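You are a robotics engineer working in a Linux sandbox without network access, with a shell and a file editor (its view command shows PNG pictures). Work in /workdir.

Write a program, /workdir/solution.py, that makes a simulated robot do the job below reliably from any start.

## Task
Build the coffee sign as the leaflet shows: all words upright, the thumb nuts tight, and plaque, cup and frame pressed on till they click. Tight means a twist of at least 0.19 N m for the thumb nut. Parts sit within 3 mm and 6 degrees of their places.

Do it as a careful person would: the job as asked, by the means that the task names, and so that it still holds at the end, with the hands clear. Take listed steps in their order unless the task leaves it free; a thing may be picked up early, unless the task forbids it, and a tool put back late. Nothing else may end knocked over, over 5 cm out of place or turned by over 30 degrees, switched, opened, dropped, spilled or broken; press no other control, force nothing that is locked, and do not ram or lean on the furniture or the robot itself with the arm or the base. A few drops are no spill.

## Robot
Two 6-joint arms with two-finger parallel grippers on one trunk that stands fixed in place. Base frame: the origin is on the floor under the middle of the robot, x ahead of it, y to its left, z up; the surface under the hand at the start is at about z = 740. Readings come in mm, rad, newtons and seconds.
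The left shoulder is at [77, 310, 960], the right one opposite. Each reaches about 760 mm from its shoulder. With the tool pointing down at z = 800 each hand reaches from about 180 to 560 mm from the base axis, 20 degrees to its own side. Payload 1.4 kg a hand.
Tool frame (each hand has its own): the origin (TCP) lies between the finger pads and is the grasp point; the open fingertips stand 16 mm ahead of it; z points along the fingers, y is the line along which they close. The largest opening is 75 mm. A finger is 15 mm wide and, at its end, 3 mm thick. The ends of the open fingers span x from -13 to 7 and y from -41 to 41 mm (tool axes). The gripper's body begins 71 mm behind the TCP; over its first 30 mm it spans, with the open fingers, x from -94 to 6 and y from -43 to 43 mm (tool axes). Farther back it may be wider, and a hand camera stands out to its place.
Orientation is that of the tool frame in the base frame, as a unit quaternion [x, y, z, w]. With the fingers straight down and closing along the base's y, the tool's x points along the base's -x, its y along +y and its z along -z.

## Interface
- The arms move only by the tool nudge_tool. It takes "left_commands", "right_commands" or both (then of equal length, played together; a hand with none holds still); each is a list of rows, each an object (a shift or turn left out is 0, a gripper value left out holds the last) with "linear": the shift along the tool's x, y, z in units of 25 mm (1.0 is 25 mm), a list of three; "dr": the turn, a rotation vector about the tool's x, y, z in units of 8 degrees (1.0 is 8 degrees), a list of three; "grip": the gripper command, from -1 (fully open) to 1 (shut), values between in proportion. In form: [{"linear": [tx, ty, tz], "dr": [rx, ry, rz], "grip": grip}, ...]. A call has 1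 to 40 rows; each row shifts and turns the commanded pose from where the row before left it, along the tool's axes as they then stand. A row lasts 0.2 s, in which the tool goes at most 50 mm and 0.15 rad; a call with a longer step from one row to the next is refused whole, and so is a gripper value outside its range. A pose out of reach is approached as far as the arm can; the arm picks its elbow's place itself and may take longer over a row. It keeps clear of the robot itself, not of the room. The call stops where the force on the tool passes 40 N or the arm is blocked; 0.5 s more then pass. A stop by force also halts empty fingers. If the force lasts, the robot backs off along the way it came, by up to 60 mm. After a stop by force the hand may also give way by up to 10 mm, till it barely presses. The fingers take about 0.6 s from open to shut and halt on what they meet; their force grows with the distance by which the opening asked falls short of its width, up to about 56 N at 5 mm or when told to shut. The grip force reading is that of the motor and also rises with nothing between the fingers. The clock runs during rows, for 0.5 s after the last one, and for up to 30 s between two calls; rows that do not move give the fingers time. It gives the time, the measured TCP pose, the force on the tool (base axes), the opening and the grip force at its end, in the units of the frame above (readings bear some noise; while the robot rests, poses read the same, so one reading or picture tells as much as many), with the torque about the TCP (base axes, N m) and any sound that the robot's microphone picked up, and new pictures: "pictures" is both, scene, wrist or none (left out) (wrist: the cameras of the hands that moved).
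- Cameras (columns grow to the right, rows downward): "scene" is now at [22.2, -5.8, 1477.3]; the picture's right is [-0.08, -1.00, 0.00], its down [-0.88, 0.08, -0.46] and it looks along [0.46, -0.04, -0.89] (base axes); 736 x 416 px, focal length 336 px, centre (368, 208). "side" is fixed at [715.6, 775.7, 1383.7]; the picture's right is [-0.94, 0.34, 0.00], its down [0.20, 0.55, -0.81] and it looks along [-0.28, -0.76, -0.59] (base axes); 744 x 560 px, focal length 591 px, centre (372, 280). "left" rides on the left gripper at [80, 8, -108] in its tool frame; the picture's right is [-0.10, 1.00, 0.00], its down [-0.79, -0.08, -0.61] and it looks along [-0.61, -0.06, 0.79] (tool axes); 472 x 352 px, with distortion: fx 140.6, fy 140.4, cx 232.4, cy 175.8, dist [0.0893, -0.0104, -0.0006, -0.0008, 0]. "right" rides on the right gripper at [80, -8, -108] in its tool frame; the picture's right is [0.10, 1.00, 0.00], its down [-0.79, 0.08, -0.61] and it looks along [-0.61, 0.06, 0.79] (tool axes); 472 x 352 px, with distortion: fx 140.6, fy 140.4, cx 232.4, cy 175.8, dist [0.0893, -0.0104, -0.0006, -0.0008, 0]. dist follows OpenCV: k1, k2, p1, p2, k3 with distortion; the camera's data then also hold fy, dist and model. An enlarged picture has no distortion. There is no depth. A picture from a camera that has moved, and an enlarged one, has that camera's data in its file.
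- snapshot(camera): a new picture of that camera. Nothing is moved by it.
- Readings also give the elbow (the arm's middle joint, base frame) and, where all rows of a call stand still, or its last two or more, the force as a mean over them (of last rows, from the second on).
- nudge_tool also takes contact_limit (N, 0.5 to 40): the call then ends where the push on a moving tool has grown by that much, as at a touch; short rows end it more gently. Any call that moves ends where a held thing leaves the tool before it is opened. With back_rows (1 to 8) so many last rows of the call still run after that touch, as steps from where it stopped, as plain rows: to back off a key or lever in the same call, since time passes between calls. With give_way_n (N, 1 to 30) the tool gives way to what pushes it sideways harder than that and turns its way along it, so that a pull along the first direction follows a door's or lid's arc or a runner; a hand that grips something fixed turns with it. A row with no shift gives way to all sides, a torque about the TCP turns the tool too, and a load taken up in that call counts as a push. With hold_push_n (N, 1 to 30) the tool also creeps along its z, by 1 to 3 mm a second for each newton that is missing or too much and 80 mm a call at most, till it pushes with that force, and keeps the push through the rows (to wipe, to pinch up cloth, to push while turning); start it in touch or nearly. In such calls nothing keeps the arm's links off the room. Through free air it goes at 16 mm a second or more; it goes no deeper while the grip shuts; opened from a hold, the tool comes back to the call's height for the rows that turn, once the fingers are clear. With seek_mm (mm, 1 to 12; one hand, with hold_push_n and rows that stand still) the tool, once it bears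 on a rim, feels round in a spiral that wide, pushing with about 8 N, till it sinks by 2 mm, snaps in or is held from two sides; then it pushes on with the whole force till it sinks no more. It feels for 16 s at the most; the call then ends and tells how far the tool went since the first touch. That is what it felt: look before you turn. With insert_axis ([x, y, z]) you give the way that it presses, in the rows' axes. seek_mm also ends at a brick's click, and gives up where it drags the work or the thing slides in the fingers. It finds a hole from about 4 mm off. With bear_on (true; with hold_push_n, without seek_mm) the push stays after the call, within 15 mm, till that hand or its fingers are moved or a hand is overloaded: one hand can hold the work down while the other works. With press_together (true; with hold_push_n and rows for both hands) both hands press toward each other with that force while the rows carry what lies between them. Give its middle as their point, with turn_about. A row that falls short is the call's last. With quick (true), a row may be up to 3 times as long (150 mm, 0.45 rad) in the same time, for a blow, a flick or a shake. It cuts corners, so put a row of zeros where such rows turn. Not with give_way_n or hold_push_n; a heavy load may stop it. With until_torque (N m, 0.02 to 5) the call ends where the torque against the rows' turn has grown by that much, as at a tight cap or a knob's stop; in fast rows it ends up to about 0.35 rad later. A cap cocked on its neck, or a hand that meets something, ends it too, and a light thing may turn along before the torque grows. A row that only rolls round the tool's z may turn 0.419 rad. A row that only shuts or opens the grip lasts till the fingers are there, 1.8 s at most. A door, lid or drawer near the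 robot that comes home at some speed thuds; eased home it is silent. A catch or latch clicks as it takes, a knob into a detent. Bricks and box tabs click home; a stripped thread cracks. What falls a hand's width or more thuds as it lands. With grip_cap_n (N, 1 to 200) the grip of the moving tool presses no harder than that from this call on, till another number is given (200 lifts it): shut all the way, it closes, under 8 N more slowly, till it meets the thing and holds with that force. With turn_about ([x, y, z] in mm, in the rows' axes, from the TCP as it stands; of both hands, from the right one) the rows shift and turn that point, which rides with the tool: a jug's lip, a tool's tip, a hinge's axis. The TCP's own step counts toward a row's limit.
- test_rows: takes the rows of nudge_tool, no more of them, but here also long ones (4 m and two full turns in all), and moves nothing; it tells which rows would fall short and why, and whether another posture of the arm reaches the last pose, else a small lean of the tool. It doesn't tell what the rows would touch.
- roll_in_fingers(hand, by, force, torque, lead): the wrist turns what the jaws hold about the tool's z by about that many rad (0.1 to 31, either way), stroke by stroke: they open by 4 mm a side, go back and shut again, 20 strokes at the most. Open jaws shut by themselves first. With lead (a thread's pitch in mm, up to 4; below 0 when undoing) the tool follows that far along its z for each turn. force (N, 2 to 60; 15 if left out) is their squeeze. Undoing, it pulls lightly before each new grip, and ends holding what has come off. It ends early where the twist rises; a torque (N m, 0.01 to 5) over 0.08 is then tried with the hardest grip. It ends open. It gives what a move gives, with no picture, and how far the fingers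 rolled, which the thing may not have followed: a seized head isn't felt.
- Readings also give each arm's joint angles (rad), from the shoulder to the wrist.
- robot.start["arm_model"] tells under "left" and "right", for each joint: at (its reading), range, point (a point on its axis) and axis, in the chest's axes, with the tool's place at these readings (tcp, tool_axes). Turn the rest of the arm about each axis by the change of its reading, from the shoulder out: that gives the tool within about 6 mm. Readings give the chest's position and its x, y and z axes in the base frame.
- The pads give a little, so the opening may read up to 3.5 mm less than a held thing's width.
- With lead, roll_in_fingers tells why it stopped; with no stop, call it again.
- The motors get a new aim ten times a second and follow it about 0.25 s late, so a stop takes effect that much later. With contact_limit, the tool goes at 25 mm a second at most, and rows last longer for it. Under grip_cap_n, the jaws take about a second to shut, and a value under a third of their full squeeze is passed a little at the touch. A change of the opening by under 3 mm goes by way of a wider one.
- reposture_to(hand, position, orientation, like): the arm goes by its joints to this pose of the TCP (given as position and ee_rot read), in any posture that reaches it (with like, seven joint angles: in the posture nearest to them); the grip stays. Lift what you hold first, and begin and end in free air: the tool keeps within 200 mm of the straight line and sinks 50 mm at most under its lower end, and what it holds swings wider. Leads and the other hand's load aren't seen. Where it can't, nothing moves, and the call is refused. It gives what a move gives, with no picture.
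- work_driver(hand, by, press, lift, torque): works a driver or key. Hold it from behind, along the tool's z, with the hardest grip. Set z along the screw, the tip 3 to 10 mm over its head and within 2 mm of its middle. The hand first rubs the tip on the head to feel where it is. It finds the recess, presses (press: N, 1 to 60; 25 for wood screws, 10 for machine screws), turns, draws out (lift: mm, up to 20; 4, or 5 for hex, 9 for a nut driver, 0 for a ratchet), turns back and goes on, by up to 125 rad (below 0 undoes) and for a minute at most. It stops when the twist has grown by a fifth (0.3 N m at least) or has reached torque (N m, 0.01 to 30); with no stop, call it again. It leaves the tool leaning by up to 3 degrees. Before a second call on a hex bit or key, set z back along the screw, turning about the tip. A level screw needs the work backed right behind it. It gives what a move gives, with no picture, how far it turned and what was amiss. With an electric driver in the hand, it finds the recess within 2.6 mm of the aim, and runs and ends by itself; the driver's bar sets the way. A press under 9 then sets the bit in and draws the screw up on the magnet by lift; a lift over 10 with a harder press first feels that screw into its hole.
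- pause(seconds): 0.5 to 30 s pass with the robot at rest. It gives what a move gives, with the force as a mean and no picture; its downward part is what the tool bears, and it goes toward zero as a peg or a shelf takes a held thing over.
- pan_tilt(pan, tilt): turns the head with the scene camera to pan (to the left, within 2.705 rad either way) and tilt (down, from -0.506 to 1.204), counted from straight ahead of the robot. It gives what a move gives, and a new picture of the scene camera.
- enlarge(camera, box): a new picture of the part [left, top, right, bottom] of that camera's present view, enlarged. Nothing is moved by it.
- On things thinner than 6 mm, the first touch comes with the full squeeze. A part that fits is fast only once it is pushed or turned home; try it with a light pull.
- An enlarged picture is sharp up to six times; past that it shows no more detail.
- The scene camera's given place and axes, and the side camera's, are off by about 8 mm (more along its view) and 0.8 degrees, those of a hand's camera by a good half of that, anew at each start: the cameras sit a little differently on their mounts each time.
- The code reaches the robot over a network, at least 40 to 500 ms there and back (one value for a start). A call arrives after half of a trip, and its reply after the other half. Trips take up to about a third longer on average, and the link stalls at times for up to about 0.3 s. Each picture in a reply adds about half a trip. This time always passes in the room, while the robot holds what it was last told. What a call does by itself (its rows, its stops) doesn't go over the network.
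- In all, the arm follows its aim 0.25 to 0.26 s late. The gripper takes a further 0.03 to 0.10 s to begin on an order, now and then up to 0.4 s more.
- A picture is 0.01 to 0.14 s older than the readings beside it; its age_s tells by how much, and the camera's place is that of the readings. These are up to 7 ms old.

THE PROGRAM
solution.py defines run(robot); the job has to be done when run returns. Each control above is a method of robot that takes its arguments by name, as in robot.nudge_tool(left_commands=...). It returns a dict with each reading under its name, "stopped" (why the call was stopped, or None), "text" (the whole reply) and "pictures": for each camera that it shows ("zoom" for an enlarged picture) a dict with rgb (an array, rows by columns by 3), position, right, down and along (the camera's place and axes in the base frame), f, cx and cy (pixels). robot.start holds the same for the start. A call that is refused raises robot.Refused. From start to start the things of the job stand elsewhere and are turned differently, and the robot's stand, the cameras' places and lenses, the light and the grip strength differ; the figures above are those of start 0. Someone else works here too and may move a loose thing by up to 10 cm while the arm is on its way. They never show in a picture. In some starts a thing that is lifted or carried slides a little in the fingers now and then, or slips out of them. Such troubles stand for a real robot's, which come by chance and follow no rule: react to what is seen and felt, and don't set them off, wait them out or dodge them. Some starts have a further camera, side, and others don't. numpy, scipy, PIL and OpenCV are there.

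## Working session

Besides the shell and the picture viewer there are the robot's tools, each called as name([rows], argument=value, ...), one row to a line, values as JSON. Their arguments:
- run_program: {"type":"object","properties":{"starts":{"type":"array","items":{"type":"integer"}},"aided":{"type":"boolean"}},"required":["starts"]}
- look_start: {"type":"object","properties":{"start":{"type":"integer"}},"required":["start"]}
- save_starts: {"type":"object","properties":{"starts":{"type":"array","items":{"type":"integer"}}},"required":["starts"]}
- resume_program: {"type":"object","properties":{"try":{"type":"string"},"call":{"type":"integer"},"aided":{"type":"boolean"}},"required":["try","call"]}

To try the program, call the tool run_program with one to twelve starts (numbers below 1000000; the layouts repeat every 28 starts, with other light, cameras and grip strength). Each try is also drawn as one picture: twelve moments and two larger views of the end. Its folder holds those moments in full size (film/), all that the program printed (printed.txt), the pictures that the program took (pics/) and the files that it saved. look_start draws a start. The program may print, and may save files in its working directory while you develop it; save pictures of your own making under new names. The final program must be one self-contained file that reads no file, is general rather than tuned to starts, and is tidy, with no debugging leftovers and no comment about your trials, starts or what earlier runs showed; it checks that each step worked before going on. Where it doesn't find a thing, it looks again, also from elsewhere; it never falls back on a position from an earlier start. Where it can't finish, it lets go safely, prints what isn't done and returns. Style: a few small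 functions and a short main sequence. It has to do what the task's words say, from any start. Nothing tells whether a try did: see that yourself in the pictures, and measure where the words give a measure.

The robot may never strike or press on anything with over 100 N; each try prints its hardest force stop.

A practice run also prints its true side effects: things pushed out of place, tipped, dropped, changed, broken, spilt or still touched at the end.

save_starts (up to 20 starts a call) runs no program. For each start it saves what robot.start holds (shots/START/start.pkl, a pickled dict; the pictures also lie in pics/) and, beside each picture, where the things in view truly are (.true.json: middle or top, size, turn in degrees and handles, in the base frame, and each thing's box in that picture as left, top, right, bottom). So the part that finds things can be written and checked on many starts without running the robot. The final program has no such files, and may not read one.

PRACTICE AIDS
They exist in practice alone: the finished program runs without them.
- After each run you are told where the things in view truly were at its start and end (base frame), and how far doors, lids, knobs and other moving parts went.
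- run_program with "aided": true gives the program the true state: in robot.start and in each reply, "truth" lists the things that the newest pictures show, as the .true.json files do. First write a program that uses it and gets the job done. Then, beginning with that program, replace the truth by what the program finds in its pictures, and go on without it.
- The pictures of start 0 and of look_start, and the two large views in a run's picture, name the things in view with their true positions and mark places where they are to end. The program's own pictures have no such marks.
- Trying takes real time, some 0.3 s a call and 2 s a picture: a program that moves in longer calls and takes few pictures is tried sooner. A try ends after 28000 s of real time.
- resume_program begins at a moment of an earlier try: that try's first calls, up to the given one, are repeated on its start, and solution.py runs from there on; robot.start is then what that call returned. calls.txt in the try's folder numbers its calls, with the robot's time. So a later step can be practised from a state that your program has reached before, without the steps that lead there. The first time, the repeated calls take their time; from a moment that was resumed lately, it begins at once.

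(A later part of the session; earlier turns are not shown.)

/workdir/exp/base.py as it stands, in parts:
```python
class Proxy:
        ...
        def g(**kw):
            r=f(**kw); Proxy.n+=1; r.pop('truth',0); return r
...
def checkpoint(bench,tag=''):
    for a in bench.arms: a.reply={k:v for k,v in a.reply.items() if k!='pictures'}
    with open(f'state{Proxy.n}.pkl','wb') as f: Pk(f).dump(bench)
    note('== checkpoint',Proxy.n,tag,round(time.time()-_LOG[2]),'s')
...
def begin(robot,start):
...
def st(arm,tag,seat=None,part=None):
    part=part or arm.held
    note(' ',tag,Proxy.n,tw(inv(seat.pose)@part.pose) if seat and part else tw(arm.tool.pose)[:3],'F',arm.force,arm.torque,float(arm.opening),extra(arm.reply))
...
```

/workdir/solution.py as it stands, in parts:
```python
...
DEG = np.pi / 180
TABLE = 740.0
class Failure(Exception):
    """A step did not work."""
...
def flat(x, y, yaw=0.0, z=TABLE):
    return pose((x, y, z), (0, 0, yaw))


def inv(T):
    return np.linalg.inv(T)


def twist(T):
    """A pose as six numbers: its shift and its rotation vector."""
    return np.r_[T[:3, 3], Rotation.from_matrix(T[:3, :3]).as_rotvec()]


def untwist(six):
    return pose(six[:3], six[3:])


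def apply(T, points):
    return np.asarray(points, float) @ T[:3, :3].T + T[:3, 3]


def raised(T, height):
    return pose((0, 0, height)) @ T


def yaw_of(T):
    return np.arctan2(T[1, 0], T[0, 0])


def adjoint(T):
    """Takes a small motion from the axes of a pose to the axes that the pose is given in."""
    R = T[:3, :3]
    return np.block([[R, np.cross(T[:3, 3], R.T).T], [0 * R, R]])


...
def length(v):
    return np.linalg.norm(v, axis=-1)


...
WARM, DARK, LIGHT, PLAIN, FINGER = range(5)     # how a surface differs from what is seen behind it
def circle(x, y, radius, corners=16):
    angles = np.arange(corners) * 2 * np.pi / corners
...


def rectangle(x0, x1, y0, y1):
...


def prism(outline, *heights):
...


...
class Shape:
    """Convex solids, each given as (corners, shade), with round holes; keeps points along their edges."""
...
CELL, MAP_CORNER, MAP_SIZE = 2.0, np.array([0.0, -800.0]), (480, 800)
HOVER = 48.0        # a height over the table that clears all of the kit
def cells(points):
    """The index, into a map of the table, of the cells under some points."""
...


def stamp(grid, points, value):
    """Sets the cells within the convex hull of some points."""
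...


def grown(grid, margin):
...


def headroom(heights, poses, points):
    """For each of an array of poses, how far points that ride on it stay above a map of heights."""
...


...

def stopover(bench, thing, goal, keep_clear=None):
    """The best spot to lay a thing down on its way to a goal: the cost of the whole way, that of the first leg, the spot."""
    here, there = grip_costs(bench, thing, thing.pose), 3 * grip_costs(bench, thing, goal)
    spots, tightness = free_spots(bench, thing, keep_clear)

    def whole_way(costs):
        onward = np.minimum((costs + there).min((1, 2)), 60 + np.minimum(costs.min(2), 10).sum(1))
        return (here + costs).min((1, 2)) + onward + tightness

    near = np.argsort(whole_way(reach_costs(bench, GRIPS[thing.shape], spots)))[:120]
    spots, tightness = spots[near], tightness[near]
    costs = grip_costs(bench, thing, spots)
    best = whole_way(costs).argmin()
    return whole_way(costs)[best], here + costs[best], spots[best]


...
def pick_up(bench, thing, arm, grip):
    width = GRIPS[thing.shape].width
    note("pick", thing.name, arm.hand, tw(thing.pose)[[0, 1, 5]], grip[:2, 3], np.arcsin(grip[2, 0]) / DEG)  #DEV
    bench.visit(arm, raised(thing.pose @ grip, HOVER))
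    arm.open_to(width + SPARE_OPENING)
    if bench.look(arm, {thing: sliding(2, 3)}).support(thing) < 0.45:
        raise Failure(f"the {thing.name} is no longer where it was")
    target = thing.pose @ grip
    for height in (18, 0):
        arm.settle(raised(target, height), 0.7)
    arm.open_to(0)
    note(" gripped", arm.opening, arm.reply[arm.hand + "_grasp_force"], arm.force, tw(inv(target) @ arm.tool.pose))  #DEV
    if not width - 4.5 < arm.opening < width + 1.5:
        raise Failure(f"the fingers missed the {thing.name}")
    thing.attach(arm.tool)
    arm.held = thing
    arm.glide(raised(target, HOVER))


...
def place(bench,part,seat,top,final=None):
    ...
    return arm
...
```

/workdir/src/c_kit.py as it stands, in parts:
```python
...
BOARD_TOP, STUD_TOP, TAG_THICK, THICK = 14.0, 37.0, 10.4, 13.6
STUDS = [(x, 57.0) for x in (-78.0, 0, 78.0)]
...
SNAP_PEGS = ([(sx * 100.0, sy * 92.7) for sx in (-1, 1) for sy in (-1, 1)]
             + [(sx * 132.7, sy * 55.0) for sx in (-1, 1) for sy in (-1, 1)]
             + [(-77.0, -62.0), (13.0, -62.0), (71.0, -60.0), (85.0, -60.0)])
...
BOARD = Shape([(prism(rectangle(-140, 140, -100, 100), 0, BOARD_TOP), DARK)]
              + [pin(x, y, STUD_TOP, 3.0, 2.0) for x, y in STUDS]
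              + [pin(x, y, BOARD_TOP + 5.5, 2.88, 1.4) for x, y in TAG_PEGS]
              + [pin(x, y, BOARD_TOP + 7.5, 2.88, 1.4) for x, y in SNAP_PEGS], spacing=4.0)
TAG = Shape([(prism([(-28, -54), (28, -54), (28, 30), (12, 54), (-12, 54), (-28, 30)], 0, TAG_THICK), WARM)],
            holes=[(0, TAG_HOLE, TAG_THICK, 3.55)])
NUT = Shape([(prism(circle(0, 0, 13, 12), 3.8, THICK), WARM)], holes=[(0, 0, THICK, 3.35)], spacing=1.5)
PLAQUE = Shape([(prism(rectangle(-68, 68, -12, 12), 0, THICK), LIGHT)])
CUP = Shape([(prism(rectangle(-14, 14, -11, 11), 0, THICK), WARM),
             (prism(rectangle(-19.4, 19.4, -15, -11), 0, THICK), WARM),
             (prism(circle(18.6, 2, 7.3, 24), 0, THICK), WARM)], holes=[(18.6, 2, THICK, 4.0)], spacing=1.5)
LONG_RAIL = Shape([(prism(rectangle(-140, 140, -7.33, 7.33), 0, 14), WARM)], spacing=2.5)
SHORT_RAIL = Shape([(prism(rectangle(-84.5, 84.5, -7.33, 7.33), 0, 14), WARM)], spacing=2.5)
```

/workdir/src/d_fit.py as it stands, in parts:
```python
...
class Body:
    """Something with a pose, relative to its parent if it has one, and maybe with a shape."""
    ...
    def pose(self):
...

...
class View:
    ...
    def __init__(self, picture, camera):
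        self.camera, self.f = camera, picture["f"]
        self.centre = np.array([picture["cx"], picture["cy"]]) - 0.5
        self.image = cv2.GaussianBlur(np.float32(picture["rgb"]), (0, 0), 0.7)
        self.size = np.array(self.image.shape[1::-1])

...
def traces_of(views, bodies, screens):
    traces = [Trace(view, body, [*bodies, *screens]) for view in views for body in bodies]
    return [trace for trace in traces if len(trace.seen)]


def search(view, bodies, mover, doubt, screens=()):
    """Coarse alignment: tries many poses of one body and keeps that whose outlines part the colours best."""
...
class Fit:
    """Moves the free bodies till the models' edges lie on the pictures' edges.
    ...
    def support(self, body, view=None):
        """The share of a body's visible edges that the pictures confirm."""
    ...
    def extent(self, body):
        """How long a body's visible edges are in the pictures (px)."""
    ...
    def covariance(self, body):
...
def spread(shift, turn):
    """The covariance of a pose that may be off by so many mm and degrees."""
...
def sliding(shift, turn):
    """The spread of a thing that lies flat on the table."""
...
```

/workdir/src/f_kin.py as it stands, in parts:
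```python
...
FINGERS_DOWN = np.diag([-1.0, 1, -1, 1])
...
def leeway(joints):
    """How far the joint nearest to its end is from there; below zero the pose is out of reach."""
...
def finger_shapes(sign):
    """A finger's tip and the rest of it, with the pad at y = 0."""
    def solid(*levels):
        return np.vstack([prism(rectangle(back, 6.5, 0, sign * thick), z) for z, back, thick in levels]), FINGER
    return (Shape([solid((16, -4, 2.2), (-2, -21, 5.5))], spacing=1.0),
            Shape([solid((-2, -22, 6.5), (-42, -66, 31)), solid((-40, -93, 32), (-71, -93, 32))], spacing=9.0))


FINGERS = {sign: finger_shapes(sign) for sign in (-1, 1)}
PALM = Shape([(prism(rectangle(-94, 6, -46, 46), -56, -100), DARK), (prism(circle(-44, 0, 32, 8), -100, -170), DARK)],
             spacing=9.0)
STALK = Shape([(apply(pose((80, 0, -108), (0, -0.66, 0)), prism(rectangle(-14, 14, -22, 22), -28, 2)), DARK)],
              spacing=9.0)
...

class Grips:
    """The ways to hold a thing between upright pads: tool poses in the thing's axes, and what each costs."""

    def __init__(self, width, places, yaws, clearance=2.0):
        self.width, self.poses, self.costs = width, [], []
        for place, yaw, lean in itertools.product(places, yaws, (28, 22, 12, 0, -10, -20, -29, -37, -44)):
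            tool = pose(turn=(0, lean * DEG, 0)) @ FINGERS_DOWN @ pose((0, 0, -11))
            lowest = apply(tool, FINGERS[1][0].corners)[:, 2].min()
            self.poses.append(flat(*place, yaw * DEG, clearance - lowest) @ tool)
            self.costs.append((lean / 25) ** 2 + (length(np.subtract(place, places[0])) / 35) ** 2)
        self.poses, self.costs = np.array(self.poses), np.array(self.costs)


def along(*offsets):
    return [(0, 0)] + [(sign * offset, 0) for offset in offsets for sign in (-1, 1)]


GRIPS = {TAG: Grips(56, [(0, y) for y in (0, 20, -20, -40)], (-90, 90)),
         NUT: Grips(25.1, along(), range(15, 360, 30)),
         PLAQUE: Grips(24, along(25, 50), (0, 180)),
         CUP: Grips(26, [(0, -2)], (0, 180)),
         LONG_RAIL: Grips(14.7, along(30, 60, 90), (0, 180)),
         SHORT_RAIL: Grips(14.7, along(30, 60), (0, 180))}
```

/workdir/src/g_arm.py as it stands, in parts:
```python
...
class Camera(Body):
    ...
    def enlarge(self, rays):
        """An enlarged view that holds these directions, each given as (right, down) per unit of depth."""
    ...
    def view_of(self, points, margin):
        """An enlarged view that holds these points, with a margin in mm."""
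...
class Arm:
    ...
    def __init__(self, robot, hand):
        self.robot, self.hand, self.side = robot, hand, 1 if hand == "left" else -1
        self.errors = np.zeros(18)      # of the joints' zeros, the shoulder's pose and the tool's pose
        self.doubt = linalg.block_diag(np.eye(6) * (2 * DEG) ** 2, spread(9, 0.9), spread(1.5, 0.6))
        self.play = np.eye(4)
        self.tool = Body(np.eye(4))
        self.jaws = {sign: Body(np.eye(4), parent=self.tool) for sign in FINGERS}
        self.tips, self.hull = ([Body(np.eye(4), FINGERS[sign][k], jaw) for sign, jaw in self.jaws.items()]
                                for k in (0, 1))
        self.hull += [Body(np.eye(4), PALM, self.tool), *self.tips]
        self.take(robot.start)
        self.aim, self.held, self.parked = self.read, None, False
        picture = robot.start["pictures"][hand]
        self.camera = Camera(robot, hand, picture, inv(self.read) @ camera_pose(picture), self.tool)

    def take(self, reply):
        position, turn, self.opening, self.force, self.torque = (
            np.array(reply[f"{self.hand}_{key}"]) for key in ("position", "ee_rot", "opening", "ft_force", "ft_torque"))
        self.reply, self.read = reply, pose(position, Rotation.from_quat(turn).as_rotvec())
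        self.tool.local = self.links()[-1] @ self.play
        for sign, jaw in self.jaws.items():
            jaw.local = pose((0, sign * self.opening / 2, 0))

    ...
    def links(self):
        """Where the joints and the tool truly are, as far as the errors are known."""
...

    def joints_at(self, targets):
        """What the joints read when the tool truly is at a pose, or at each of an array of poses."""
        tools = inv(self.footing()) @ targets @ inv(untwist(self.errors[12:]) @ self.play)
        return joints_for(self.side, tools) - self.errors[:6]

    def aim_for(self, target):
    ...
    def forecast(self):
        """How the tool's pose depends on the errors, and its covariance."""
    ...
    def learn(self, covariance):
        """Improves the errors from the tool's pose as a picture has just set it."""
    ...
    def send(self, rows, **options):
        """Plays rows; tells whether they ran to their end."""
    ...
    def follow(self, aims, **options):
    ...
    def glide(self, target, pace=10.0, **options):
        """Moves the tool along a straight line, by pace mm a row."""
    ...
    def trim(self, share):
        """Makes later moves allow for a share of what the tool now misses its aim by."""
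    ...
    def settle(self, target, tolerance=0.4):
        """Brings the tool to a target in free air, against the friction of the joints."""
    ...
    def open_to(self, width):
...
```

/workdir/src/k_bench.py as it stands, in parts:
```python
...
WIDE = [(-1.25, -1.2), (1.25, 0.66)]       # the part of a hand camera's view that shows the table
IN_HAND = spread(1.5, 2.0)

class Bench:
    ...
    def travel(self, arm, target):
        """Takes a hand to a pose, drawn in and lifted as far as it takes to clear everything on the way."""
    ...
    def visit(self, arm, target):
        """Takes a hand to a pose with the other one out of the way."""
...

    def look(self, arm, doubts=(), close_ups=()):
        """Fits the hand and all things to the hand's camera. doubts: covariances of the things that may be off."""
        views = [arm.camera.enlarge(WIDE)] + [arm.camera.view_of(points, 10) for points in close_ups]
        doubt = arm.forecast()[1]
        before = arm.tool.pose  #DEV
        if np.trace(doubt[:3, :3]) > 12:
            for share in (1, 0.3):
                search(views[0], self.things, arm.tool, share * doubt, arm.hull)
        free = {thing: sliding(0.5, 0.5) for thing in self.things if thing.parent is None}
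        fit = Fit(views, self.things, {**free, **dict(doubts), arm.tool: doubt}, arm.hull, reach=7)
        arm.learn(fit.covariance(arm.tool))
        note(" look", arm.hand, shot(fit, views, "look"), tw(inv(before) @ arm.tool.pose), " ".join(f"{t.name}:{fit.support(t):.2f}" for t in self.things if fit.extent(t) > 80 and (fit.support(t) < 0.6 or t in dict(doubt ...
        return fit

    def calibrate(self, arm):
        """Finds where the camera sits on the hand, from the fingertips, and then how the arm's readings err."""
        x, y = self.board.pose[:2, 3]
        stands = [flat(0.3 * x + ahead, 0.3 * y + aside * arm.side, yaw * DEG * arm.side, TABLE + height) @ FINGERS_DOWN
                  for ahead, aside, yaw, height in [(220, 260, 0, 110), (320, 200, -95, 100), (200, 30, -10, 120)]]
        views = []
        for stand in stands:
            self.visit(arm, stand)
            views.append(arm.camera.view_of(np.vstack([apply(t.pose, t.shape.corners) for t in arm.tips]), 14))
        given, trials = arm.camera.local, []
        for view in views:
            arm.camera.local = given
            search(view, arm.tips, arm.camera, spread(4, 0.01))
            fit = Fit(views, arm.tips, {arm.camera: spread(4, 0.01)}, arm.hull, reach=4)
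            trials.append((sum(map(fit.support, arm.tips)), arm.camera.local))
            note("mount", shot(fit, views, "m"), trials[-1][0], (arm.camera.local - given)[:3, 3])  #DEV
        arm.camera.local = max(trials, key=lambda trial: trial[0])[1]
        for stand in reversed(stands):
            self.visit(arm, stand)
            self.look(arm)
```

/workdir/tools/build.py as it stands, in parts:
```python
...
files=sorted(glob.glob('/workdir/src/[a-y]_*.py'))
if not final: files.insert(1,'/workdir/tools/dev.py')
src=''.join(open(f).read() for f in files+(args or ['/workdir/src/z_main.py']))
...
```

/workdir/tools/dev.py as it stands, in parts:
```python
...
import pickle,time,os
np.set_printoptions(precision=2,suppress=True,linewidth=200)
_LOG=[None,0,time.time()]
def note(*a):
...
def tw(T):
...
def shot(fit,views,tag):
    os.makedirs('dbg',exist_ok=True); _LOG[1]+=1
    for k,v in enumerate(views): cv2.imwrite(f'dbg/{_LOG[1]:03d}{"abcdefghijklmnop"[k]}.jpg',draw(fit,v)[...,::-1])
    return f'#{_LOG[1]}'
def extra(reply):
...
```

View /workdir/pics/a.png

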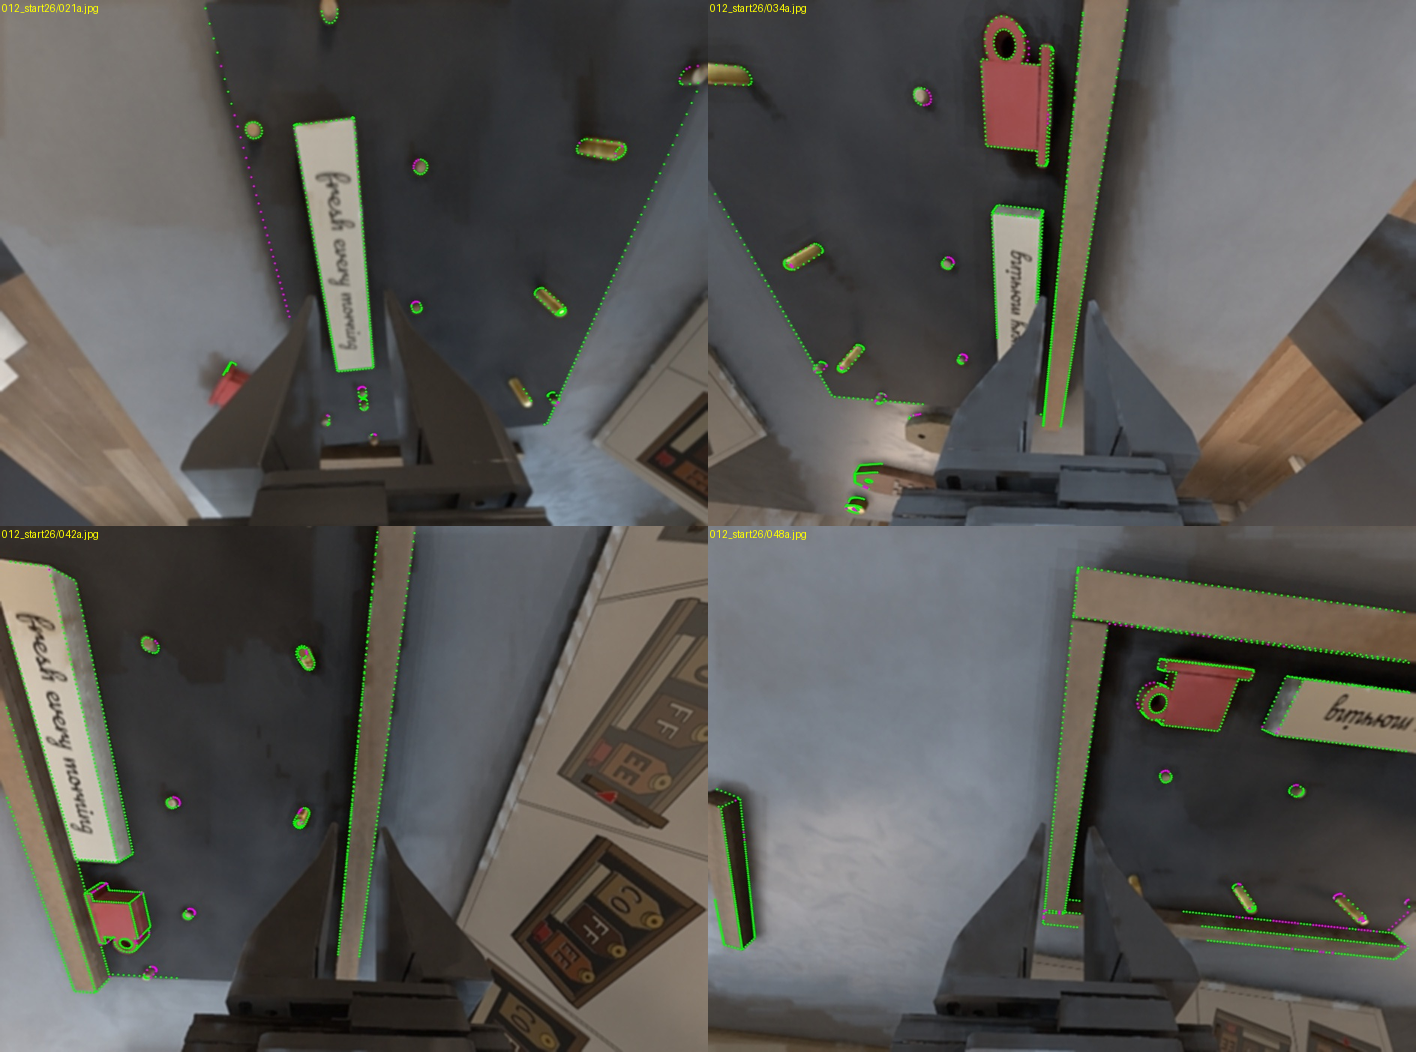

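```bash
cd /workdir && python3 - <<'E'
s=open('src/f_kin.py').read()
a=s.index('class Grips'); s=s[:a]+'''class Grips:
    """The ways to hold a thing between upright pads: tool poses in the thing's axes, and what each costs.

    places tell where the fingertips may go, the best first; the hand may lean about the line along which they close.
    """

    def __init__(self, width, places, yaws=range(15, 360, 30)):
        poses, costs = [], []
        for (x, y, z), yaw, lean in itertools.product(places, yaws, (28, 22, 12, 0, -10, -20, -29, -37, -44, -50)):
            tool = pose(turn=(0, lean * DEG, 0)) @ FINGERS_DOWN @ pose((-1, 0, -11))
            poses.append(flat(x, y, yaw * DEG, z - apply(tool, FINGERS[1][0].corners)[:, 2].min()) @ tool)
            costs.append((lean / 25) ** 2 + (length(np.subtract((x, y), places[0][:2])) / 30) ** 2)
        self.width, self.poses, self.costs = width, np.array(poses), np.array(costs)


def along(*offsets, height=2.0):
    return [(0, 0, height)] + [(sign * offset, 0, height) for offset in offsets for sign in (-1, 1)]


GRIPS = {BOARD: Grips(6, [(*STUDS[1], BOARD_TOP + 4), (*SNAP_PEGS[9], BOARD_TOP + 0.8)]),
         TAG: Grips(56, [(0, y, 2) for y in (0, 20, -20, -40)], (-90, 90)),
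         NUT: Grips(25.1, along(height=3.0)),
         PLAQUE: Grips(24, along(25, 50), (0, 180)),
         CUP: Grips(26, [(0, -2, 2)], (0, 180)),
         LONG_RAIL: Grips(15, along(30, 60, 90), (0, 180)),
         SHORT_RAIL: Grips(15, along(30, 60), (0, 180))}


'''
s=s.replace('''              spacing=9.0)


def hand_points''','''              spacing=9.0)
LIMBS = {2: Shape([(np.vstack([prism(rectangle(x - 45, x + 45, -50, 50), z - 50, z + 50)
                               for x, z in ((0, 10), (245, 60))]), DARK)], spacing=99.0),
         4: Shape([(prism(circle(0, 0, 55, 8), -60, 60), DARK)], spacing=99.0)}


def hand_points''')
s=s.replace('''prism(rectangle(-14, 14, -22, 22), -28, 2)), DARK)],''','''prism(rectangle(-14, 14, -22, 22), -28, 2)), DARK),
               (prism(rectangle(-20, 80, -14, 14), -110, -135), DARK)],''')
open('src/f_kin.py','w').write(s)
s=open('src/c_kit.py').read()
s=s.replace("7.33","7.45").replace("84.5","84.7")
open('src/c_kit.py','w').write(s)
s=open('src/g_arm.py').read()
s=s.replace("self.hull += [Body(np.eye(4), PALM, self.tool), *self.tips]","self.hull += [Body(np.eye(4), PALM, self.tool), *self.tips]\n        self.heard = \"\"")
s=s.replace('''        self.tool.local = self.links()[-1] @ self.play
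''','''        self.tool.local = self.links()[-1] @ self.play
        self.heard += "".join(line for line in reply["text"].splitlines() if "heard" in line)
''')
s=s.replace('''    def joints_at(self''','''    def limbs(self):
        """What else of the arm hides things from the head's camera."""
        return [Body(self.tool.pose, STALK)] + [Body(self.links()[k], shape) for k, shape in LIMBS.items()]

    def joints_at(self''')
s=s.replace('''        self.aim, self.held, self.parked = self.read, None, False''','''        self.aim, self.held, self.grasp, self.parked = self.read, None, None, False''')
open('src/g_arm.py','w').write(s)

s=open('src/k_bench.py').read()
a=s.index('    def look('); b=s.index('    def calibrate')
s=s[:a]+'''    def look(self, arm, doubts=(), close_up=None, from_above=None):
        """Fits the hand and all things to a picture from the hand.

        doubts holds the covariances of things that may be off; of the points close_up the hand takes a further
        picture, and the head of the points from_above.
        """
        views, screens, doubt = [arm.camera.enlarge(WIDE)], arm.hull, arm.forecast()[1]
        free = {thing: sliding(0.5, 0.5) for thing in self.things if thing.parent is None}
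        if close_up is not None:
            views.append(arm.camera.view_of(close_up, 12))
        if from_above is not None:
            views.append(self.head.view_of(from_above, 25))
            views[-1].screens, free[self.head] = arm.limbs(), spread(0.3, 0.05)
        before = arm.tool.pose  #DEV
        if np.trace(doubt[:3, :3]) > 12:
            for share in (1, 0.3):
                search(views[0], self.things, arm.tool, share * doubt, screens)
        free |= {**dict(doubts), arm.tool: doubt}
        fit = Fit(views, self.things, free, screens, reach=7)
        if any(fit.support(thing) < SURE for thing in doubts):
            note("  poor", shot(fit, views, "look"), [fit.support(thing) for thing in doubts])  #DEV
            fit = self.fit_anew(fit, views, free, doubts, screens)
        if all(fit.support(thing) > SEEN for thing in doubts):
            arm.learn(fit.covariance(arm.tool))
        note(" look", arm.hand, shot(fit, views, "look"), tw(inv(before) @ arm.tool.pose), " ".join(f"{t.name}:{fit.support(t):.2f}" for t in self.things if fit.extent(t) > 80 and (fit.support(t) < 0.6 or t in dict(doubts))))  #DEV
        for thing in doubts:
            if fit.support(thing) < SEEN:
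                raise Failure(f"the {thing.name} is not where it should be")
        return fit

    def fit_anew(self, first, views, free, doubts, screens):
        """Searches more widely for things that a first fit left in doubt, and returns the better fit."""
        score, found = sum(map(first.support, doubts)), [body.local for body in free]
        for body, prior in zip(free, first.priors):
            body.local = prior
        for thing, doubt in doubts.items():
            search(views[0], self.things, thing, 12 * doubt, screens)
        second = Fit(views, self.things, free | {thing: 4 * doubt for thing, doubt in doubts.items()}, screens, reach=7)
        if sum(map(second.support, doubts)) > score + 0.03:
            return second
        for body, local in zip(free, found):
            body.local = local
        return first

'''+s[b:]
s=s.replace("IN_HAND = spread(1.5, 2.0)","SURE, SEEN = 0.68, 0.45     # shares of a thing's edges that a picture has to confirm")
open('src/k_bench.py','w').write(s)
s=open('src/d_fit.py').read()
s=s.replace('''        self.camera, self.f = camera, picture["f"]''','''        self.camera, self.f, self.screens = camera, picture["f"], []''')
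s=s.replace("[*bodies, *screens]","[*bodies, *screens, *view.screens]")
open('src/d_fit.py','w').write(s)
s=open('tools/dev.py').read()
s=s.replace('''    return f'#{_LOG[1]}\'''','''    if tag=='look':
        bodies=list({id(t.body):t.body for t in fit.traces}.values()); names={id(v):k for k,v in globals().items() if isinstance(v,Shape)}
        pickle.dump(dict(views=[(np.float16(v.image),v.f,v.centre,v.camera.name,v.camera.pose,v.camera.local) for v in views],things=[(b.name,names[id(b.shape)],b.pose,b.parent.name if b.parent else None) for b in bodies]),open(f'dbg/{_LOG[1]:03d}.pkl','wb'))
    return f'#{_LOG[1]}\'''')
s=s.replace("np.set_printoptions(precision=2,suppress=True,linewidth=200)","np.set_printoptions(precision=2,suppress=True,linewidth=200,legacy='1.25')")
open('tools/dev.py','w').write(s)
E
cat > src/m_plan.py <<'E'
# ---------------------------------------------------------------- choosing hands, grips and places

SPARE_OPENING = 9.0
BLOCKED = 1000.0


def reach_costs(bench, grips, places):
    """What it costs to hold a thing at each of some places, by each arm (rows) and each grip (columns)."""
    tools = places[..., None, :, :] @ grips.poses
    above = tools.copy()
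    above[..., 2, 3] = TABLE + HOVER + 20
    room = np.stack([np.minimum(leeway(arm.joints_at(tools)), leeway(arm.joints_at(above))) for arm in bench.arms], -2)
    return np.where(room > 0.04, grips.costs + (np.maximum(0.4 - room, 0) / 0.18) ** 2, BLOCKED)


def grip_costs(bench, thing, places, grips=None):
    """As reach_costs, with more where the hand comes near other things."""
    grips, heights = grips or GRIPS[thing.shape], bench.heights(without=None if thing is bench.board else thing)
    tools, points = places[..., None, :, :] @ grips.poses, hand_points(grips.width + SPARE_OPENING)
    crowding = sum(cost * (headroom(grown(heights, margin), tools, points) < 0.3)
                   for margin, cost in ((0, BLOCKED), (2, 4), (6, 1)))
    return reach_costs(bench, grips, places) + crowding[..., None, :]


def cheapest(bench, thing, costs):
    """The arm and the number of the grip with the least cost."""
    arm, grip = np.unravel_index(costs.argmin(), costs.shape)
    if costs[arm, grip] >= BLOCKED:
        raise Failure(f"no hand can get at the {thing.name}")
    return bench.arms[arm], grip


def gaps_at(bench, thing, places, keep_clear=None):
    """How much free table a thing would have around it at each of some places."""
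    taken = np.uint8((bench.heights(without=thing) > TABLE + 1) | ~bench.tabletop)
    if keep_clear is not None:
        stamp(taken, keep_clear, 1)
    room = CELL * cv2.distanceTransform(1 - taken, cv2.DIST_L2, 3)
    return headroom(TABLE - room, places, thing.shape.points[::5] * (1, 1, 0))


def stopover(bench, thing, here, there, keep_clear=None):
    """Where best to lay a thing down, given what each grip costs here and at its goal.

    Returns the cost of the whole way, the costs of the first leg, and the place.
    """
    points = MAP_CORNER + CELL * 8 * np.argwhere(bench.tabletop[::8, ::8])
    turns = np.array([flat(0, 0, yaw) for yaw in np.arange(0, 1 if thing.shape is NUT else 360, 22.5) * DEG])
    spots = (np.array([flat(x, y, z=0) for x, y in points])[:, None] @ turns).reshape(-1, 4, 4)
    gaps = gaps_at(bench, thing, spots, keep_clear)
    free = np.random.default_rng(0).permutation(np.flatnonzero(gaps > 7))[:2500]
    if not len(free):
        return BLOCKED, here + BLOCKED, None
    spots, tightness = spots[free], (np.maximum(25 - gaps[free], 0) / 12) ** 2

    def whole_way(costs):
        onward = np.minimum((costs + there).min((1, 2)), 80 + np.minimum(costs.min(2), 40).sum(1))
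        return (here + costs).min((1, 2)) + onward + tightness

    near = np.argsort(whole_way(reach_costs(bench, GRIPS[thing.shape], spots)))[:100]
    spots, tightness = spots[near], tightness[near]
    costs = grip_costs(bench, thing, spots)
    best = whole_way(costs).argmin()
    return whole_way(costs)[best], here + costs[best], spots[best]


def best_stroke(bench, nut):
    """The arm that turns a nut best, its grip at the start of a stroke, and the stroke's angle."""
    costs = grip_costs(bench, nut, nut.pose)
    step = costs.shape[1] // 12
    worst = np.maximum.accumulate([np.roll(costs, k * step, axis=1) for k in range(8)])[1:]
    angles = np.arange(1, 8) * 30 * DEG
    totals = worst + 30 / angles[:, None, None]
    longest = totals.min((1, 2)).argmin()
    arm, grip = cheapest(bench, nut, totals[longest])
    return arm, GRIPS[NUT].poses[grip], angles[longest]


E
cat > src/p_act.py <<'E'
# ---------------------------------------------------------------- handling

def take_hold(bench, thing, arm, grip):
    """Looks at a thing from just above it and closes the fingers on it."""
    width = GRIPS[thing.shape].width
    note("pick", thing.name, arm.hand, tw(thing.pose)[[0, 1, 5]], grip[:2, 3], np.arcsin(grip[2, 0]) / DEG)  #DEV
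    bench.visit(arm, raised(thing.pose @ grip, HOVER))
    arm.open_to(width + SPARE_OPENING)
    bench.look(arm, {thing: sliding(2, 3)})
    for height in (20, 0):
        arm.settle(raised(thing.pose @ grip, height), 0.8)
    slide = twist(inv(arm.tool.pose) @ thing.pose @ grip) * (1, 0, 1, 0, 1, 0)
    arm.open_to(0)
    note(" gripped", float(arm.opening), arm.force, tw(untwist(slide)))  #DEV
    if not width - 4 < arm.opening < width + 1.5:
        raise Failure(f"the fingers missed the {thing.name}")
    arm.grasp = untwist(slide) @ inv(grip)


def pick_up(bench, thing, arm, grip):
    take_hold(bench, thing, arm, grip)
    arm.held, thing.parent, thing.local = thing, arm.tool, arm.grasp
    arm.glide(raised(arm.tool.pose, HOVER))


def withdraw(arm, opening):
    """Opens the fingers where they are and lifts them clear."""
    arm.open_to(opening)
    arm.trim(0.5)
    arm.glide(raised(arm.tool.pose, max(TABLE + HOVER + 22 - arm.tool.pose[2, 3], 0)))


def look_at_load(bench, arm, doubts=(), **views):
    """Looks how the held thing sits between the pads, along which it may have slid."""
    thing, axes = arm.held, adjoint(inv(arm.grasp) @ pose((0, 0, 10)))
    thing.local = arm.grasp
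    fit = bench.look(arm, {thing: axes @ spread((1.2, 0.4, 0.8), (0.4, 2.5, 0.4)) @ axes.T, **dict(doubts)}, **views)
    note("  in hand", tw(thing.local @ inv(arm.grasp)))  #DEV
    if length(apply(thing.local, thing.shape.corners) - apply(arm.grasp, thing.shape.corners)).max() > 2.5:
        arm.grasp = thing.local
    return fit


def carry(bench, thing, costs, spot):
    """Takes a thing to another place on the table."""
    arm, grip = cheapest(bench, thing, costs)
    pick_up(bench, thing, arm, GRIPS[thing.shape].poses[grip])
    note("put", thing.name, tw(spot)[[0, 1, 5]])  #DEV
    bench.visit(arm, raised(spot @ inv(thing.local), HOVER))
    look_at_load(bench, arm)
    arm.settle(raised(spot @ inv(thing.local), 6), 1.0)
    arm.glide(raised(spot @ inv(thing.local), -1.5), pace=2)
    arm.held, thing.parent, thing.local = None, None, spot
    withdraw(arm, GRIPS[thing.shape].width + SPARE_OPENING)
    bench.look(arm, {thing: sliding(2, 3)})


def fetch(bench, part, seats):
    """Gets a part into a hand, held so that it can go on one of its seats. Returns the arm and that seat."""
    for _ in range(5):
        here, there = grip_costs(bench, part, part.pose), 3 * grip_costs(bench, part, bench.board.pose @ seats)
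        direct = here + there.min(0)
        note("fetch", part.name, here.min(), there.min(), direct.min())  #DEV
        if direct.min() > here.min() + there.min() + 5:
            total, first_leg, spot = stopover(bench, part, here, there.min(0))
            note(" stopover", total)  #DEV
            if total + 5 < direct.min():
                carry(bench, part, first_leg, spot)
                continue
        arm, grip = cheapest(bench, part, direct)
        pick_up(bench, part, arm, GRIPS[part.shape].poses[grip])
        return arm, Body(seats[there[:, bench.arms.index(arm), grip].argmin()], parent=bench.board)
    raise Failure(f"the {part.name} cannot be held as its seat needs")


def line_up(bench, arm, seat, height):
    """Brings the held part exactly over its seat."""
    part = arm.held
    for _ in range(6):
        corners = apply(part.pose, part.shape.corners)
        look_at_load(bench, arm, {bench.board: sliding(1.5, 1)}, from_above=corners,
                     close_up=corners if part.shape in (NUT, CUP) else None)
        target = raised(seat.pose, height)
        miss = apply(part.pose, part.shape.corners) - apply(target, part.shape.corners)
        note(" miss", tw(inv(target) @ part.pose))  #DEV
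        if length(miss[:, :2].mean(0)) < 0.6 and length(miss[:, :2]).max() < 1.1 and abs(miss[:, 2]).max() < 2.2:
            return
        arm.settle(target @ inv(part.local))


def press_down(arm, seat, force):
    """Lowers the held part on to its seat till it bears with this force, and eases off again."""
    target = seat.pose @ inv(arm.held.local)
    for depth in range(2, 22, 3):
        if not arm.glide(raised(target, -depth), pace=1.0) or arm.force[2] > force:
            break
        note("  press", depth, tw(inv(seat.pose) @ arm.held.pose), arm.force, arm.heard)  #DEV
    note("  pressed", depth, tw(inv(seat.pose) @ arm.held.pose), arm.force, arm.heard)  #DEV
    arm.glide(raised(target, arm.tool.pose[2, 3] - target[2, 3]), pace=3.0)


E
cat > exp/m6.py <<'E'
def seats_of(x,y,yaws,z=BOARD_TOP): return np.array([flat(x,y,a*DEG,z) for a in yaws])
def install(bench,part,seats,top,force):
    arm,seat=fetch(bench,part,seats)
    bench.visit(arm,raised(seat.pose,50-seat.local[2,3])@inv(part.local))
    line_up(bench,arm,seat,top+3); arm.heard=''; press_down(arm,seat,force); st(arm,'eased',seat)
    return arm,seat
def expA(bench,s):
    tag=min([t for t in bench.things if t.shape is TAG],key=lambda t:grip_costs(bench,t,t.pose).min())
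    arm,seat=install(bench,tag,seats_of(-78,19,[0]),23,7)
    arm.held,tag.parent,tag.local=None,bench.board,seat.local; withdraw(arm,62); checkpoint(bench)
    nut=min([t for t in bench.things if t.shape is NUT],key=lambda t:grip_costs(bench,t,t.pose)[0].min())
    arm,seat=install(bench,nut,seats_of(-78,57,range(0,360,30),31),6,5)
    arm.held,nut.parent,nut.local=None,bench.board,seat.local; withdraw(arm,40); checkpoint(bench)
    arm,grip,angle=best_stroke(bench,nut); note('stroke',arm.hand,angle/DEG,np.arcsin(grip[2,0])/DEG); y0=yaw_of(nut.pose)
    at=lambda a,dz=0:flat(*nut.pose[:2,3],y0-a,nut.pose[2,3]+dz)@grip
    now=lambda:-tw(inv(at(angle/2)@inv(grip))@arm.tool.pose@inv(grip))[5]*DEG+angle/2
    bench.visit(arm,at(0,25))
    def look():
        bench.look(arm,{nut:spread((.2,.2,1.5),(.5,.5,8)),bench.board:sliding(3,3)}); z=nut.local[2,3]
        note('nut',tw(nut.local),'board',tw(bench.board.pose)[[0,1,5]]); nut.local=flat(-78,57,yaw_of(nut.local),z); checkpoint(bench)
        arm.play=np.eye(4); arm.settle(at(0,.5),.8); arm.open_to(0)
    def back():
        a=now(); arm.open_to(42); arm.trim(1); arm.follow([arm.aim_for(at(y,1)) for y in np.linspace(a,0,int(a/.13)+2)]); look()
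    def fine(limit,n=99):
        out=[]; c=0
        for y in range(2,90,2):
            arm.heard=''; arm.follow([arm.aim_for(at(y*DEG,.5))]); out.append(f"{y}:{now()/DEG:.1f}/{arm.torque[2]:.2f}{arm.heard}")
            c+=arm.torque[2]>.15
            if arm.torque[2]>limit or c>=n: break
        note(' '.join(out)); return c
    look()
    for k in range(24):
        near=nut.local[2,3]<25.8
        ok=arm.follow([arm.aim_for(at(y,-2 if nut.local[2,3]>29.5 else 0)) for y in np.linspace(0,angle,int(angle/(.05 if near else .13))+2)[1:]],until_torque=0.12); note('turn',now()/DEG,arm.force,arm.torque,arm.heard)
        back()
        if not ok and nut.local[2,3]<25.2: break
    fine(.5,8); back()
    R=bench.arms[1]; R.open_to(0)
    T=bench.board.pose@flat(105,-75,150*DEG,BOARD_TOP)@pose(turn=(0,-25*DEG,0))@FINGERS_DOWN@pose((-6.5,0,-16))
    bench.travel(R,raised(T,40)); R.settle(raised(T,3),1); R.send([{}]*8,hold_push_n=20,bear_on=True); st(R,'bear')
    checkpoint(bench)
    fine(1.6,30); back(); fine(1.6,8)
def expC(bench,s):
    board=bench.board; goal=pose((430-board.pose[0,3],0,0))@board.pose
    lane=np.vstack([apply(T,prism(rectangle(-150,150,-110,110),0)) for T in (board.pose,goal)]); g=np.zeros(MAP_SIZE,np.uint8); stamp(g,lane,1)
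    for t in bench.things:
        if t is not board and g[cells(apply(t.pose,t.shape.points))].any():
            seats={PLAQUE:seats_of(-32,-62,[0]),CUP:seats_of(78,-60,[0]),NUT:seats_of(0,57,range(0,360,30),31),TAG:seats_of(0,19,[0]),LONG_RAIL:seats_of(0,-92.7,[0,180]),SHORT_RAIL:seats_of(132.7,0,[90,-90])}[t.shape]
            t0=time.time(); total,leg,spot=stopover(bench,t,grip_costs(bench,t,t.pose),3*reach_costs(bench,GRIPS[t.shape],goal@seats).min(0),lane); note('stopover',total,time.time()-t0)
            carry(bench,t,leg,spot)
    checkpoint(bench)
    arm,k=cheapest(bench,board,grip_costs(bench,board,board.pose)+reach_costs(bench,GRIPS[BOARD],goal)); grip=GRIPS[BOARD].poses[k]
    take_hold(bench,board,arm,grip); arm.glide(goal@grip,pace=4); st(arm,'dragged')
    T=arm.tool.pose@inv(grip); board.local=flat(*T[:2,3],yaw_of(T)); arm.glide(raised(arm.tool.pose,(goal@grip-arm.tool.pose)[2,3])); withdraw(arm,20); bench.look(arm,{board:sliding(3,3)}); note(tw(goal),tw(board.pose)); checkpoint(bench)
    tag=max([t for t in bench.things if t.shape is TAG],key=lambda t:grip_costs(bench,t,t.pose).min()); P=Grips(0,[(0,0,TAG_THICK)]); goal=pose((-70,0,0))@tag.pose
    arm,k=cheapest(bench,tag,grip_costs(bench,tag,tag.pose,P)+reach_costs(bench,P,goal)); grip=P.poses[k]; note(np.arcsin(grip[2,0])/DEG)
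    bench.visit(arm,raised(tag.pose@grip,40)); arm.open_to(0); bench.look(arm,{tag:sliding(2,3)}); arm.settle(raised(tag.pose@grip,2),1)
    down=(-arm.read[2,:3]).tolist(); arm.send([{}]*5,hold_push_n=4,insert_axis=down); st(arm,'press')
    arm.glide(raised(goal@grip,2),pace=3,hold_push_n=4,insert_axis=down); st(arm,'drag'); arm.trim(1); withdraw(arm,0); tag.local=goal; bench.look(arm,{tag:sliding(5,5)}); note(tw(goal),tw(tag.pose))
def run(robot):
    s=int(os.getcwd().split('start')[-1]); {8:expA,36:expA,10:expC,19:expC}[s](begin(robot,s),s)
E
python3 tools/build.py exp/base.py exp/m6.py && python3 -m pyflakes solution.py 2>/dev/null | head
```

```text
1098 lines
```

run_program(starts=[8,10], aided=true)

```text
start 8: the program crashed; ended at 60 s after 30 calls; force stops 0; side effects: none; picture: runs/013_start8/film.png
truly, at the start (base frame, mm): sign board middle [444.0, 61.0, 758.0], turned -96.0 degrees; letter tag middle [540.0, 259.0, 745.0], turned -90.0 degrees; letter tag middle [320.0, 468.0, 745.0], turned -95.0 degrees; letter tag middle [596.0, 396.0, 745.0], turned -74.0 degrees; long frame rail middle [458.0, -124.0, 747.0], turned 175.0 degrees; short frame rail middle [480.0, -231.0, 747.0], turned -95.0 degrees; long frame rail middle [496.0, -186.0, 747.0], turned 3.0 degrees; short frame rail middle [550.0, -293.0, 747.0], turned 99.0 degrees; word plaque middle [274.0, 108.0, 747.0], turned -68.0 degrees; cup ornament middle [347.0, -326.0, 747.0], turned 63.0 degrees; thumb nut middle [296.0, 278.0, 747.0], turned 26.0 degrees; thumb nut middle [360.0, 340.0, 747.0], turned -103.0 degrees; thumb nut middle [506.0, 346.0, 747.0], turned 74.0 degrees; partition wall middle [331.0, -443.0, 783.0], turned -90.0 degrees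; end wall middle [386.0, -443.0, 787.0], turned -90.0 degrees; leaflet middle [727.0, 116.0, 873.0], turned -87.0 degrees
truly, at the end (base frame, mm): sign board middle [444.0, 61.0, 758.0], turned -96.0 degrees; letter tag middle [540.0, 259.0, 745.0], turned -90.0 degrees; letter tag middle [320.0, 468.0, 745.0], turned -95.0 degrees; letter tag middle [596.0, 396.0, 745.0], turned -74.0 degrees; long frame rail middle [458.0, -124.0, 747.0], turned 175.0 degrees; short frame rail middle [480.0, -231.0, 747.0], turned -95.0 degrees; long frame rail middle [496.0, -186.0, 747.0], turned 3.0 degrees; short frame rail middle [550.0, -293.0, 747.0], turned 99.0 degrees; word plaque middle [274.0, 108.0, 747.0], turned -68.0 degrees; cup ornament middle [347.0, -326.0, 747.0], turned 63.0 degrees; thumb nut middle [296.0, 278.0, 747.0], turned 26.0 degrees; thumb nut middle [360.0, 340.0, 747.0], turned -103.0 degrees; thumb nut middle [506.0, 346.0, 747.0], turned 74.0 degrees; partition wall middle [331.0, -443.0, 783.0], turned -90.0 degrees; porch railing middle [331.0, -557.0, 767.0], turned -90.0 degrees; model bed middle [281.0, -675.0, 758.0], turned -95.0 degrees
Traceback (most recent call last):
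  File "solution.py", line 1098, in run
    s=int(os.getcwd().split('start')[-1]); {8:expA,36:expA,10:expC,19:expC}[s](begin(robot,s),s)
                                           ~~~~~~~~~~~~~~~~~~~~~~~~~~~~~~~~~~~^^^^^^^^^^^^^^^^^^
  File "solution.py", line 1046, in expA
    arm,seat=install(bench,tag,seats_of(-78,19,[0]),23,7)
             ~~~~~~~^^^^^^^^^^^^^^^^^^^^^^^^^^^^^^^^^^^^^
  File "solution.py", line 1040, in install
    arm,seat=fetch(bench,part,seats)
             ~~~~~^^^^^^^^^^^^^^^^^^
  File "solution.py", line 942, in fetch
    here, there = grip_costs(bench, part, part.pose), 3 * grip_costs(bench, part, bench.board.pose @ seats)
                                                          ~~~~~~~~~~^^^^^^^^^^^^^^^^^^^^^^^^^^^^^^^^^^^^^^^
  File "solution.py", line 825, in grip_costs
    return reach_costs(bench, grips, places) + crowding[..., None, :]
           ~~~~~~~~~~~^^^^^^^^^^^^^^^^^^^^^^
  File "solution.py", line 815, in reach_costs
    room = np.stack([np.minimum(leeway(arm.joints_at(tools)), leeway(arm.joints_at(above))) for arm in bench.arms], -2)
                                       ~~~~~~~~~~~~~^^^^^^^
  File "solution.py", line 589, in joints_at
    return joints_for(self.side, tools) - self.errors[:6]
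           ~~~~~~~~~~^^^^^^^^^^^^^^^^^^
  File "solution.py", line 449, in joints_for
    turned = Rotation.from_rotvec(np.multiply.outer(-swing, (0, 0, 1))).as_matrix()
             ~~~~~~~~~~~~~~~~~~~~^^^^^^^^^^^^^^^^^^^^^^^^^^^^^^^^^^^^^^
  File "scipy/spatial/transform/_rotation.pyx", line 1280, in scipy.spatial.transform._rotation.Rotation.from_rotvec
ValueError: Expected `rot_vec` to have shape (3,) or (N, 3), got (1, 80, 3)

start 10: the program crashed; ended at 70 s after 30 calls; force stops 0; side effects: none; picture: runs/013_start10/film.png
truly, at the start (base frame, mm): sign board middle [557.0, 72.0, 758.0], turned -93.0 degrees; letter tag middle [554.0, 267.0, 745.0], turned -95.0 degrees; letter tag middle [704.0, 435.0, 745.0], turned 156.0 degrees; letter tag middle [550.0, 357.0, 745.0], turned -106.0 degrees; long frame rail middle [535.0, -114.0, 747.0], turned 8.0 degrees; short frame rail middle [334.0, -52.0, 747.0], turned -17.0 degrees; long frame rail middle [503.0, -189.0, 747.0], turned 5.0 degrees; short frame rail middle [535.0, -340.0, 747.0], turned 99.0 degrees; word plaque middle [410.0, 264.0, 747.0], turned 178.0 degrees; cup ornament middle [470.0, -243.0, 747.0], turned -179.0 degrees; thumb nut middle [341.0, 488.0, 747.0], turned -24.0 degrees; thumb nut middle [366.0, 94.0, 747.0], turned -68.0 degrees; thumb nut middle [417.0, 335.0, 747.0], turned 23.0 degrees; partition wall middle [431.0, -443.0, 783.0], turned -90.0 degrees; end wall middle [486.0, -443.0, 787.0], turned -90.0 degrees; porch railing middle [431.0, -557.0, 767.0], turned -90.0 degrees
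truly, at the end (base frame, mm): sign board middle [557.0, 72.0, 758.0], turned -93.0 degrees; letter tag middle [554.0, 267.0, 745.0], turned -95.0 degrees; letter tag middle [704.0, 435.0, 745.0], turned 156.0 degrees; letter tag middle [550.0, 357.0, 745.0], turned -106.0 degrees; long frame rail middle [535.0, -114.0, 747.0], turned 8.0 degrees; short frame rail middle [334.0, -52.0, 747.0], turned -17.0 degrees; long frame rail middle [503.0, -189.0, 747.0], turned 5.0 degrees; short frame rail middle [535.0, -340.0, 747.0], turned 99.0 degrees; word plaque middle [410.0, 264.0, 747.0], turned 178.0 degrees; cup ornament middle [470.0, -243.0, 747.0], turned -179.0 degrees; thumb nut middle [341.0, 488.0, 747.0], turned -24.0 degrees; thumb nut middle [366.0, 94.0, 747.0], turned -68.0 degrees; thumb nut middle [417.0, 335.0, 747.0], turned 23.0 degrees; partition wall middle [431.0, -443.0, 783.0], turned -90.0 degrees; porch railing middle [431.0, -557.0, 767.0], turned -90.0 degrees; model bed middle [381.0, -675.0, 758.0], turned -95.0 degrees
Traceback (most recent call last):
  File "solution.py", line 1098, in run
    s=int(os.getcwd().split('start')[-1]); {8:expA,36:expA,10:expC,19:expC}[s](begin(robot,s),s)
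                                           ~~~~~~~~~~~~~~~~~~~~~~~~~~~~~~~~~~~^^^^^^^^^^^^^^^^^^
  File "solution.py", line 1086, in expC
    t0=time.time(); total,leg,spot=stopover(bench,t,grip_costs(bench,t,t.pose),3*reach_costs(bench,GRIPS[t.shape],goal@seats).min(0),lane); note('stopover',total,time.time()-t0)
                                                                                 ~~~~~~~~~~~^^^^^^^^^^^^^^^^^^^^^^^^^^^^^^^^^
  File "solution.py", line 815, in reach_costs
    room = np.stack([np.minimum(leeway(arm.joints_at(tools)), leeway(arm.joints_at(above))) for arm in bench.arms], -2)
                                       ~~~~~~~~~~~~~^^^^^^^
  File "solution.py", line 589, in joints_at
    return joints_for(self.side, tools) - self.errors[:6]
           ~~~~~~~~~~^^^^^^^^^^^^^^^^^^
  File "solution.py", line 449, in joints_for
    turned = Rotation.from_rotvec(np.multiply.outer(-swing, (0, 0, 1))).as_matrix()
             ~~~~~~~~~~~~~~~~~~~~^^^^^^^^^^^^^^^^^^^^^^^^^^^^^^^^^^^^^^
  File "scipy/spatial/transform/_rotation.pyx", line 1280, in scipy.spatial.transform._rotation.Rotation.from_rotvec
ValueError: Expected `rot_vec` to have shape (3,) or (N, 3), got (2, 100, 3)
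```

```bash
cd /workdir; cat > tools/lg <<'E'
#!/bin/bash
# usage: lg run [grep -v patterns]
r=$1; shift; a=(-e checkpoint); for p in "$@"; do a+=(-e "$p"); done
grep -v "${a[@]}" /workdir/runs/$r/log.txt | sed -e 's/  */ /g' -e 's/\[ /[/g' | cut -c1-700
E
chmod +x tools/lg; tools/lg 013_start8 '^ look' 'in hand' press | tail -n +12;  tools/lg 013_start10 | tail -n +17
```

```text
(no output)
```

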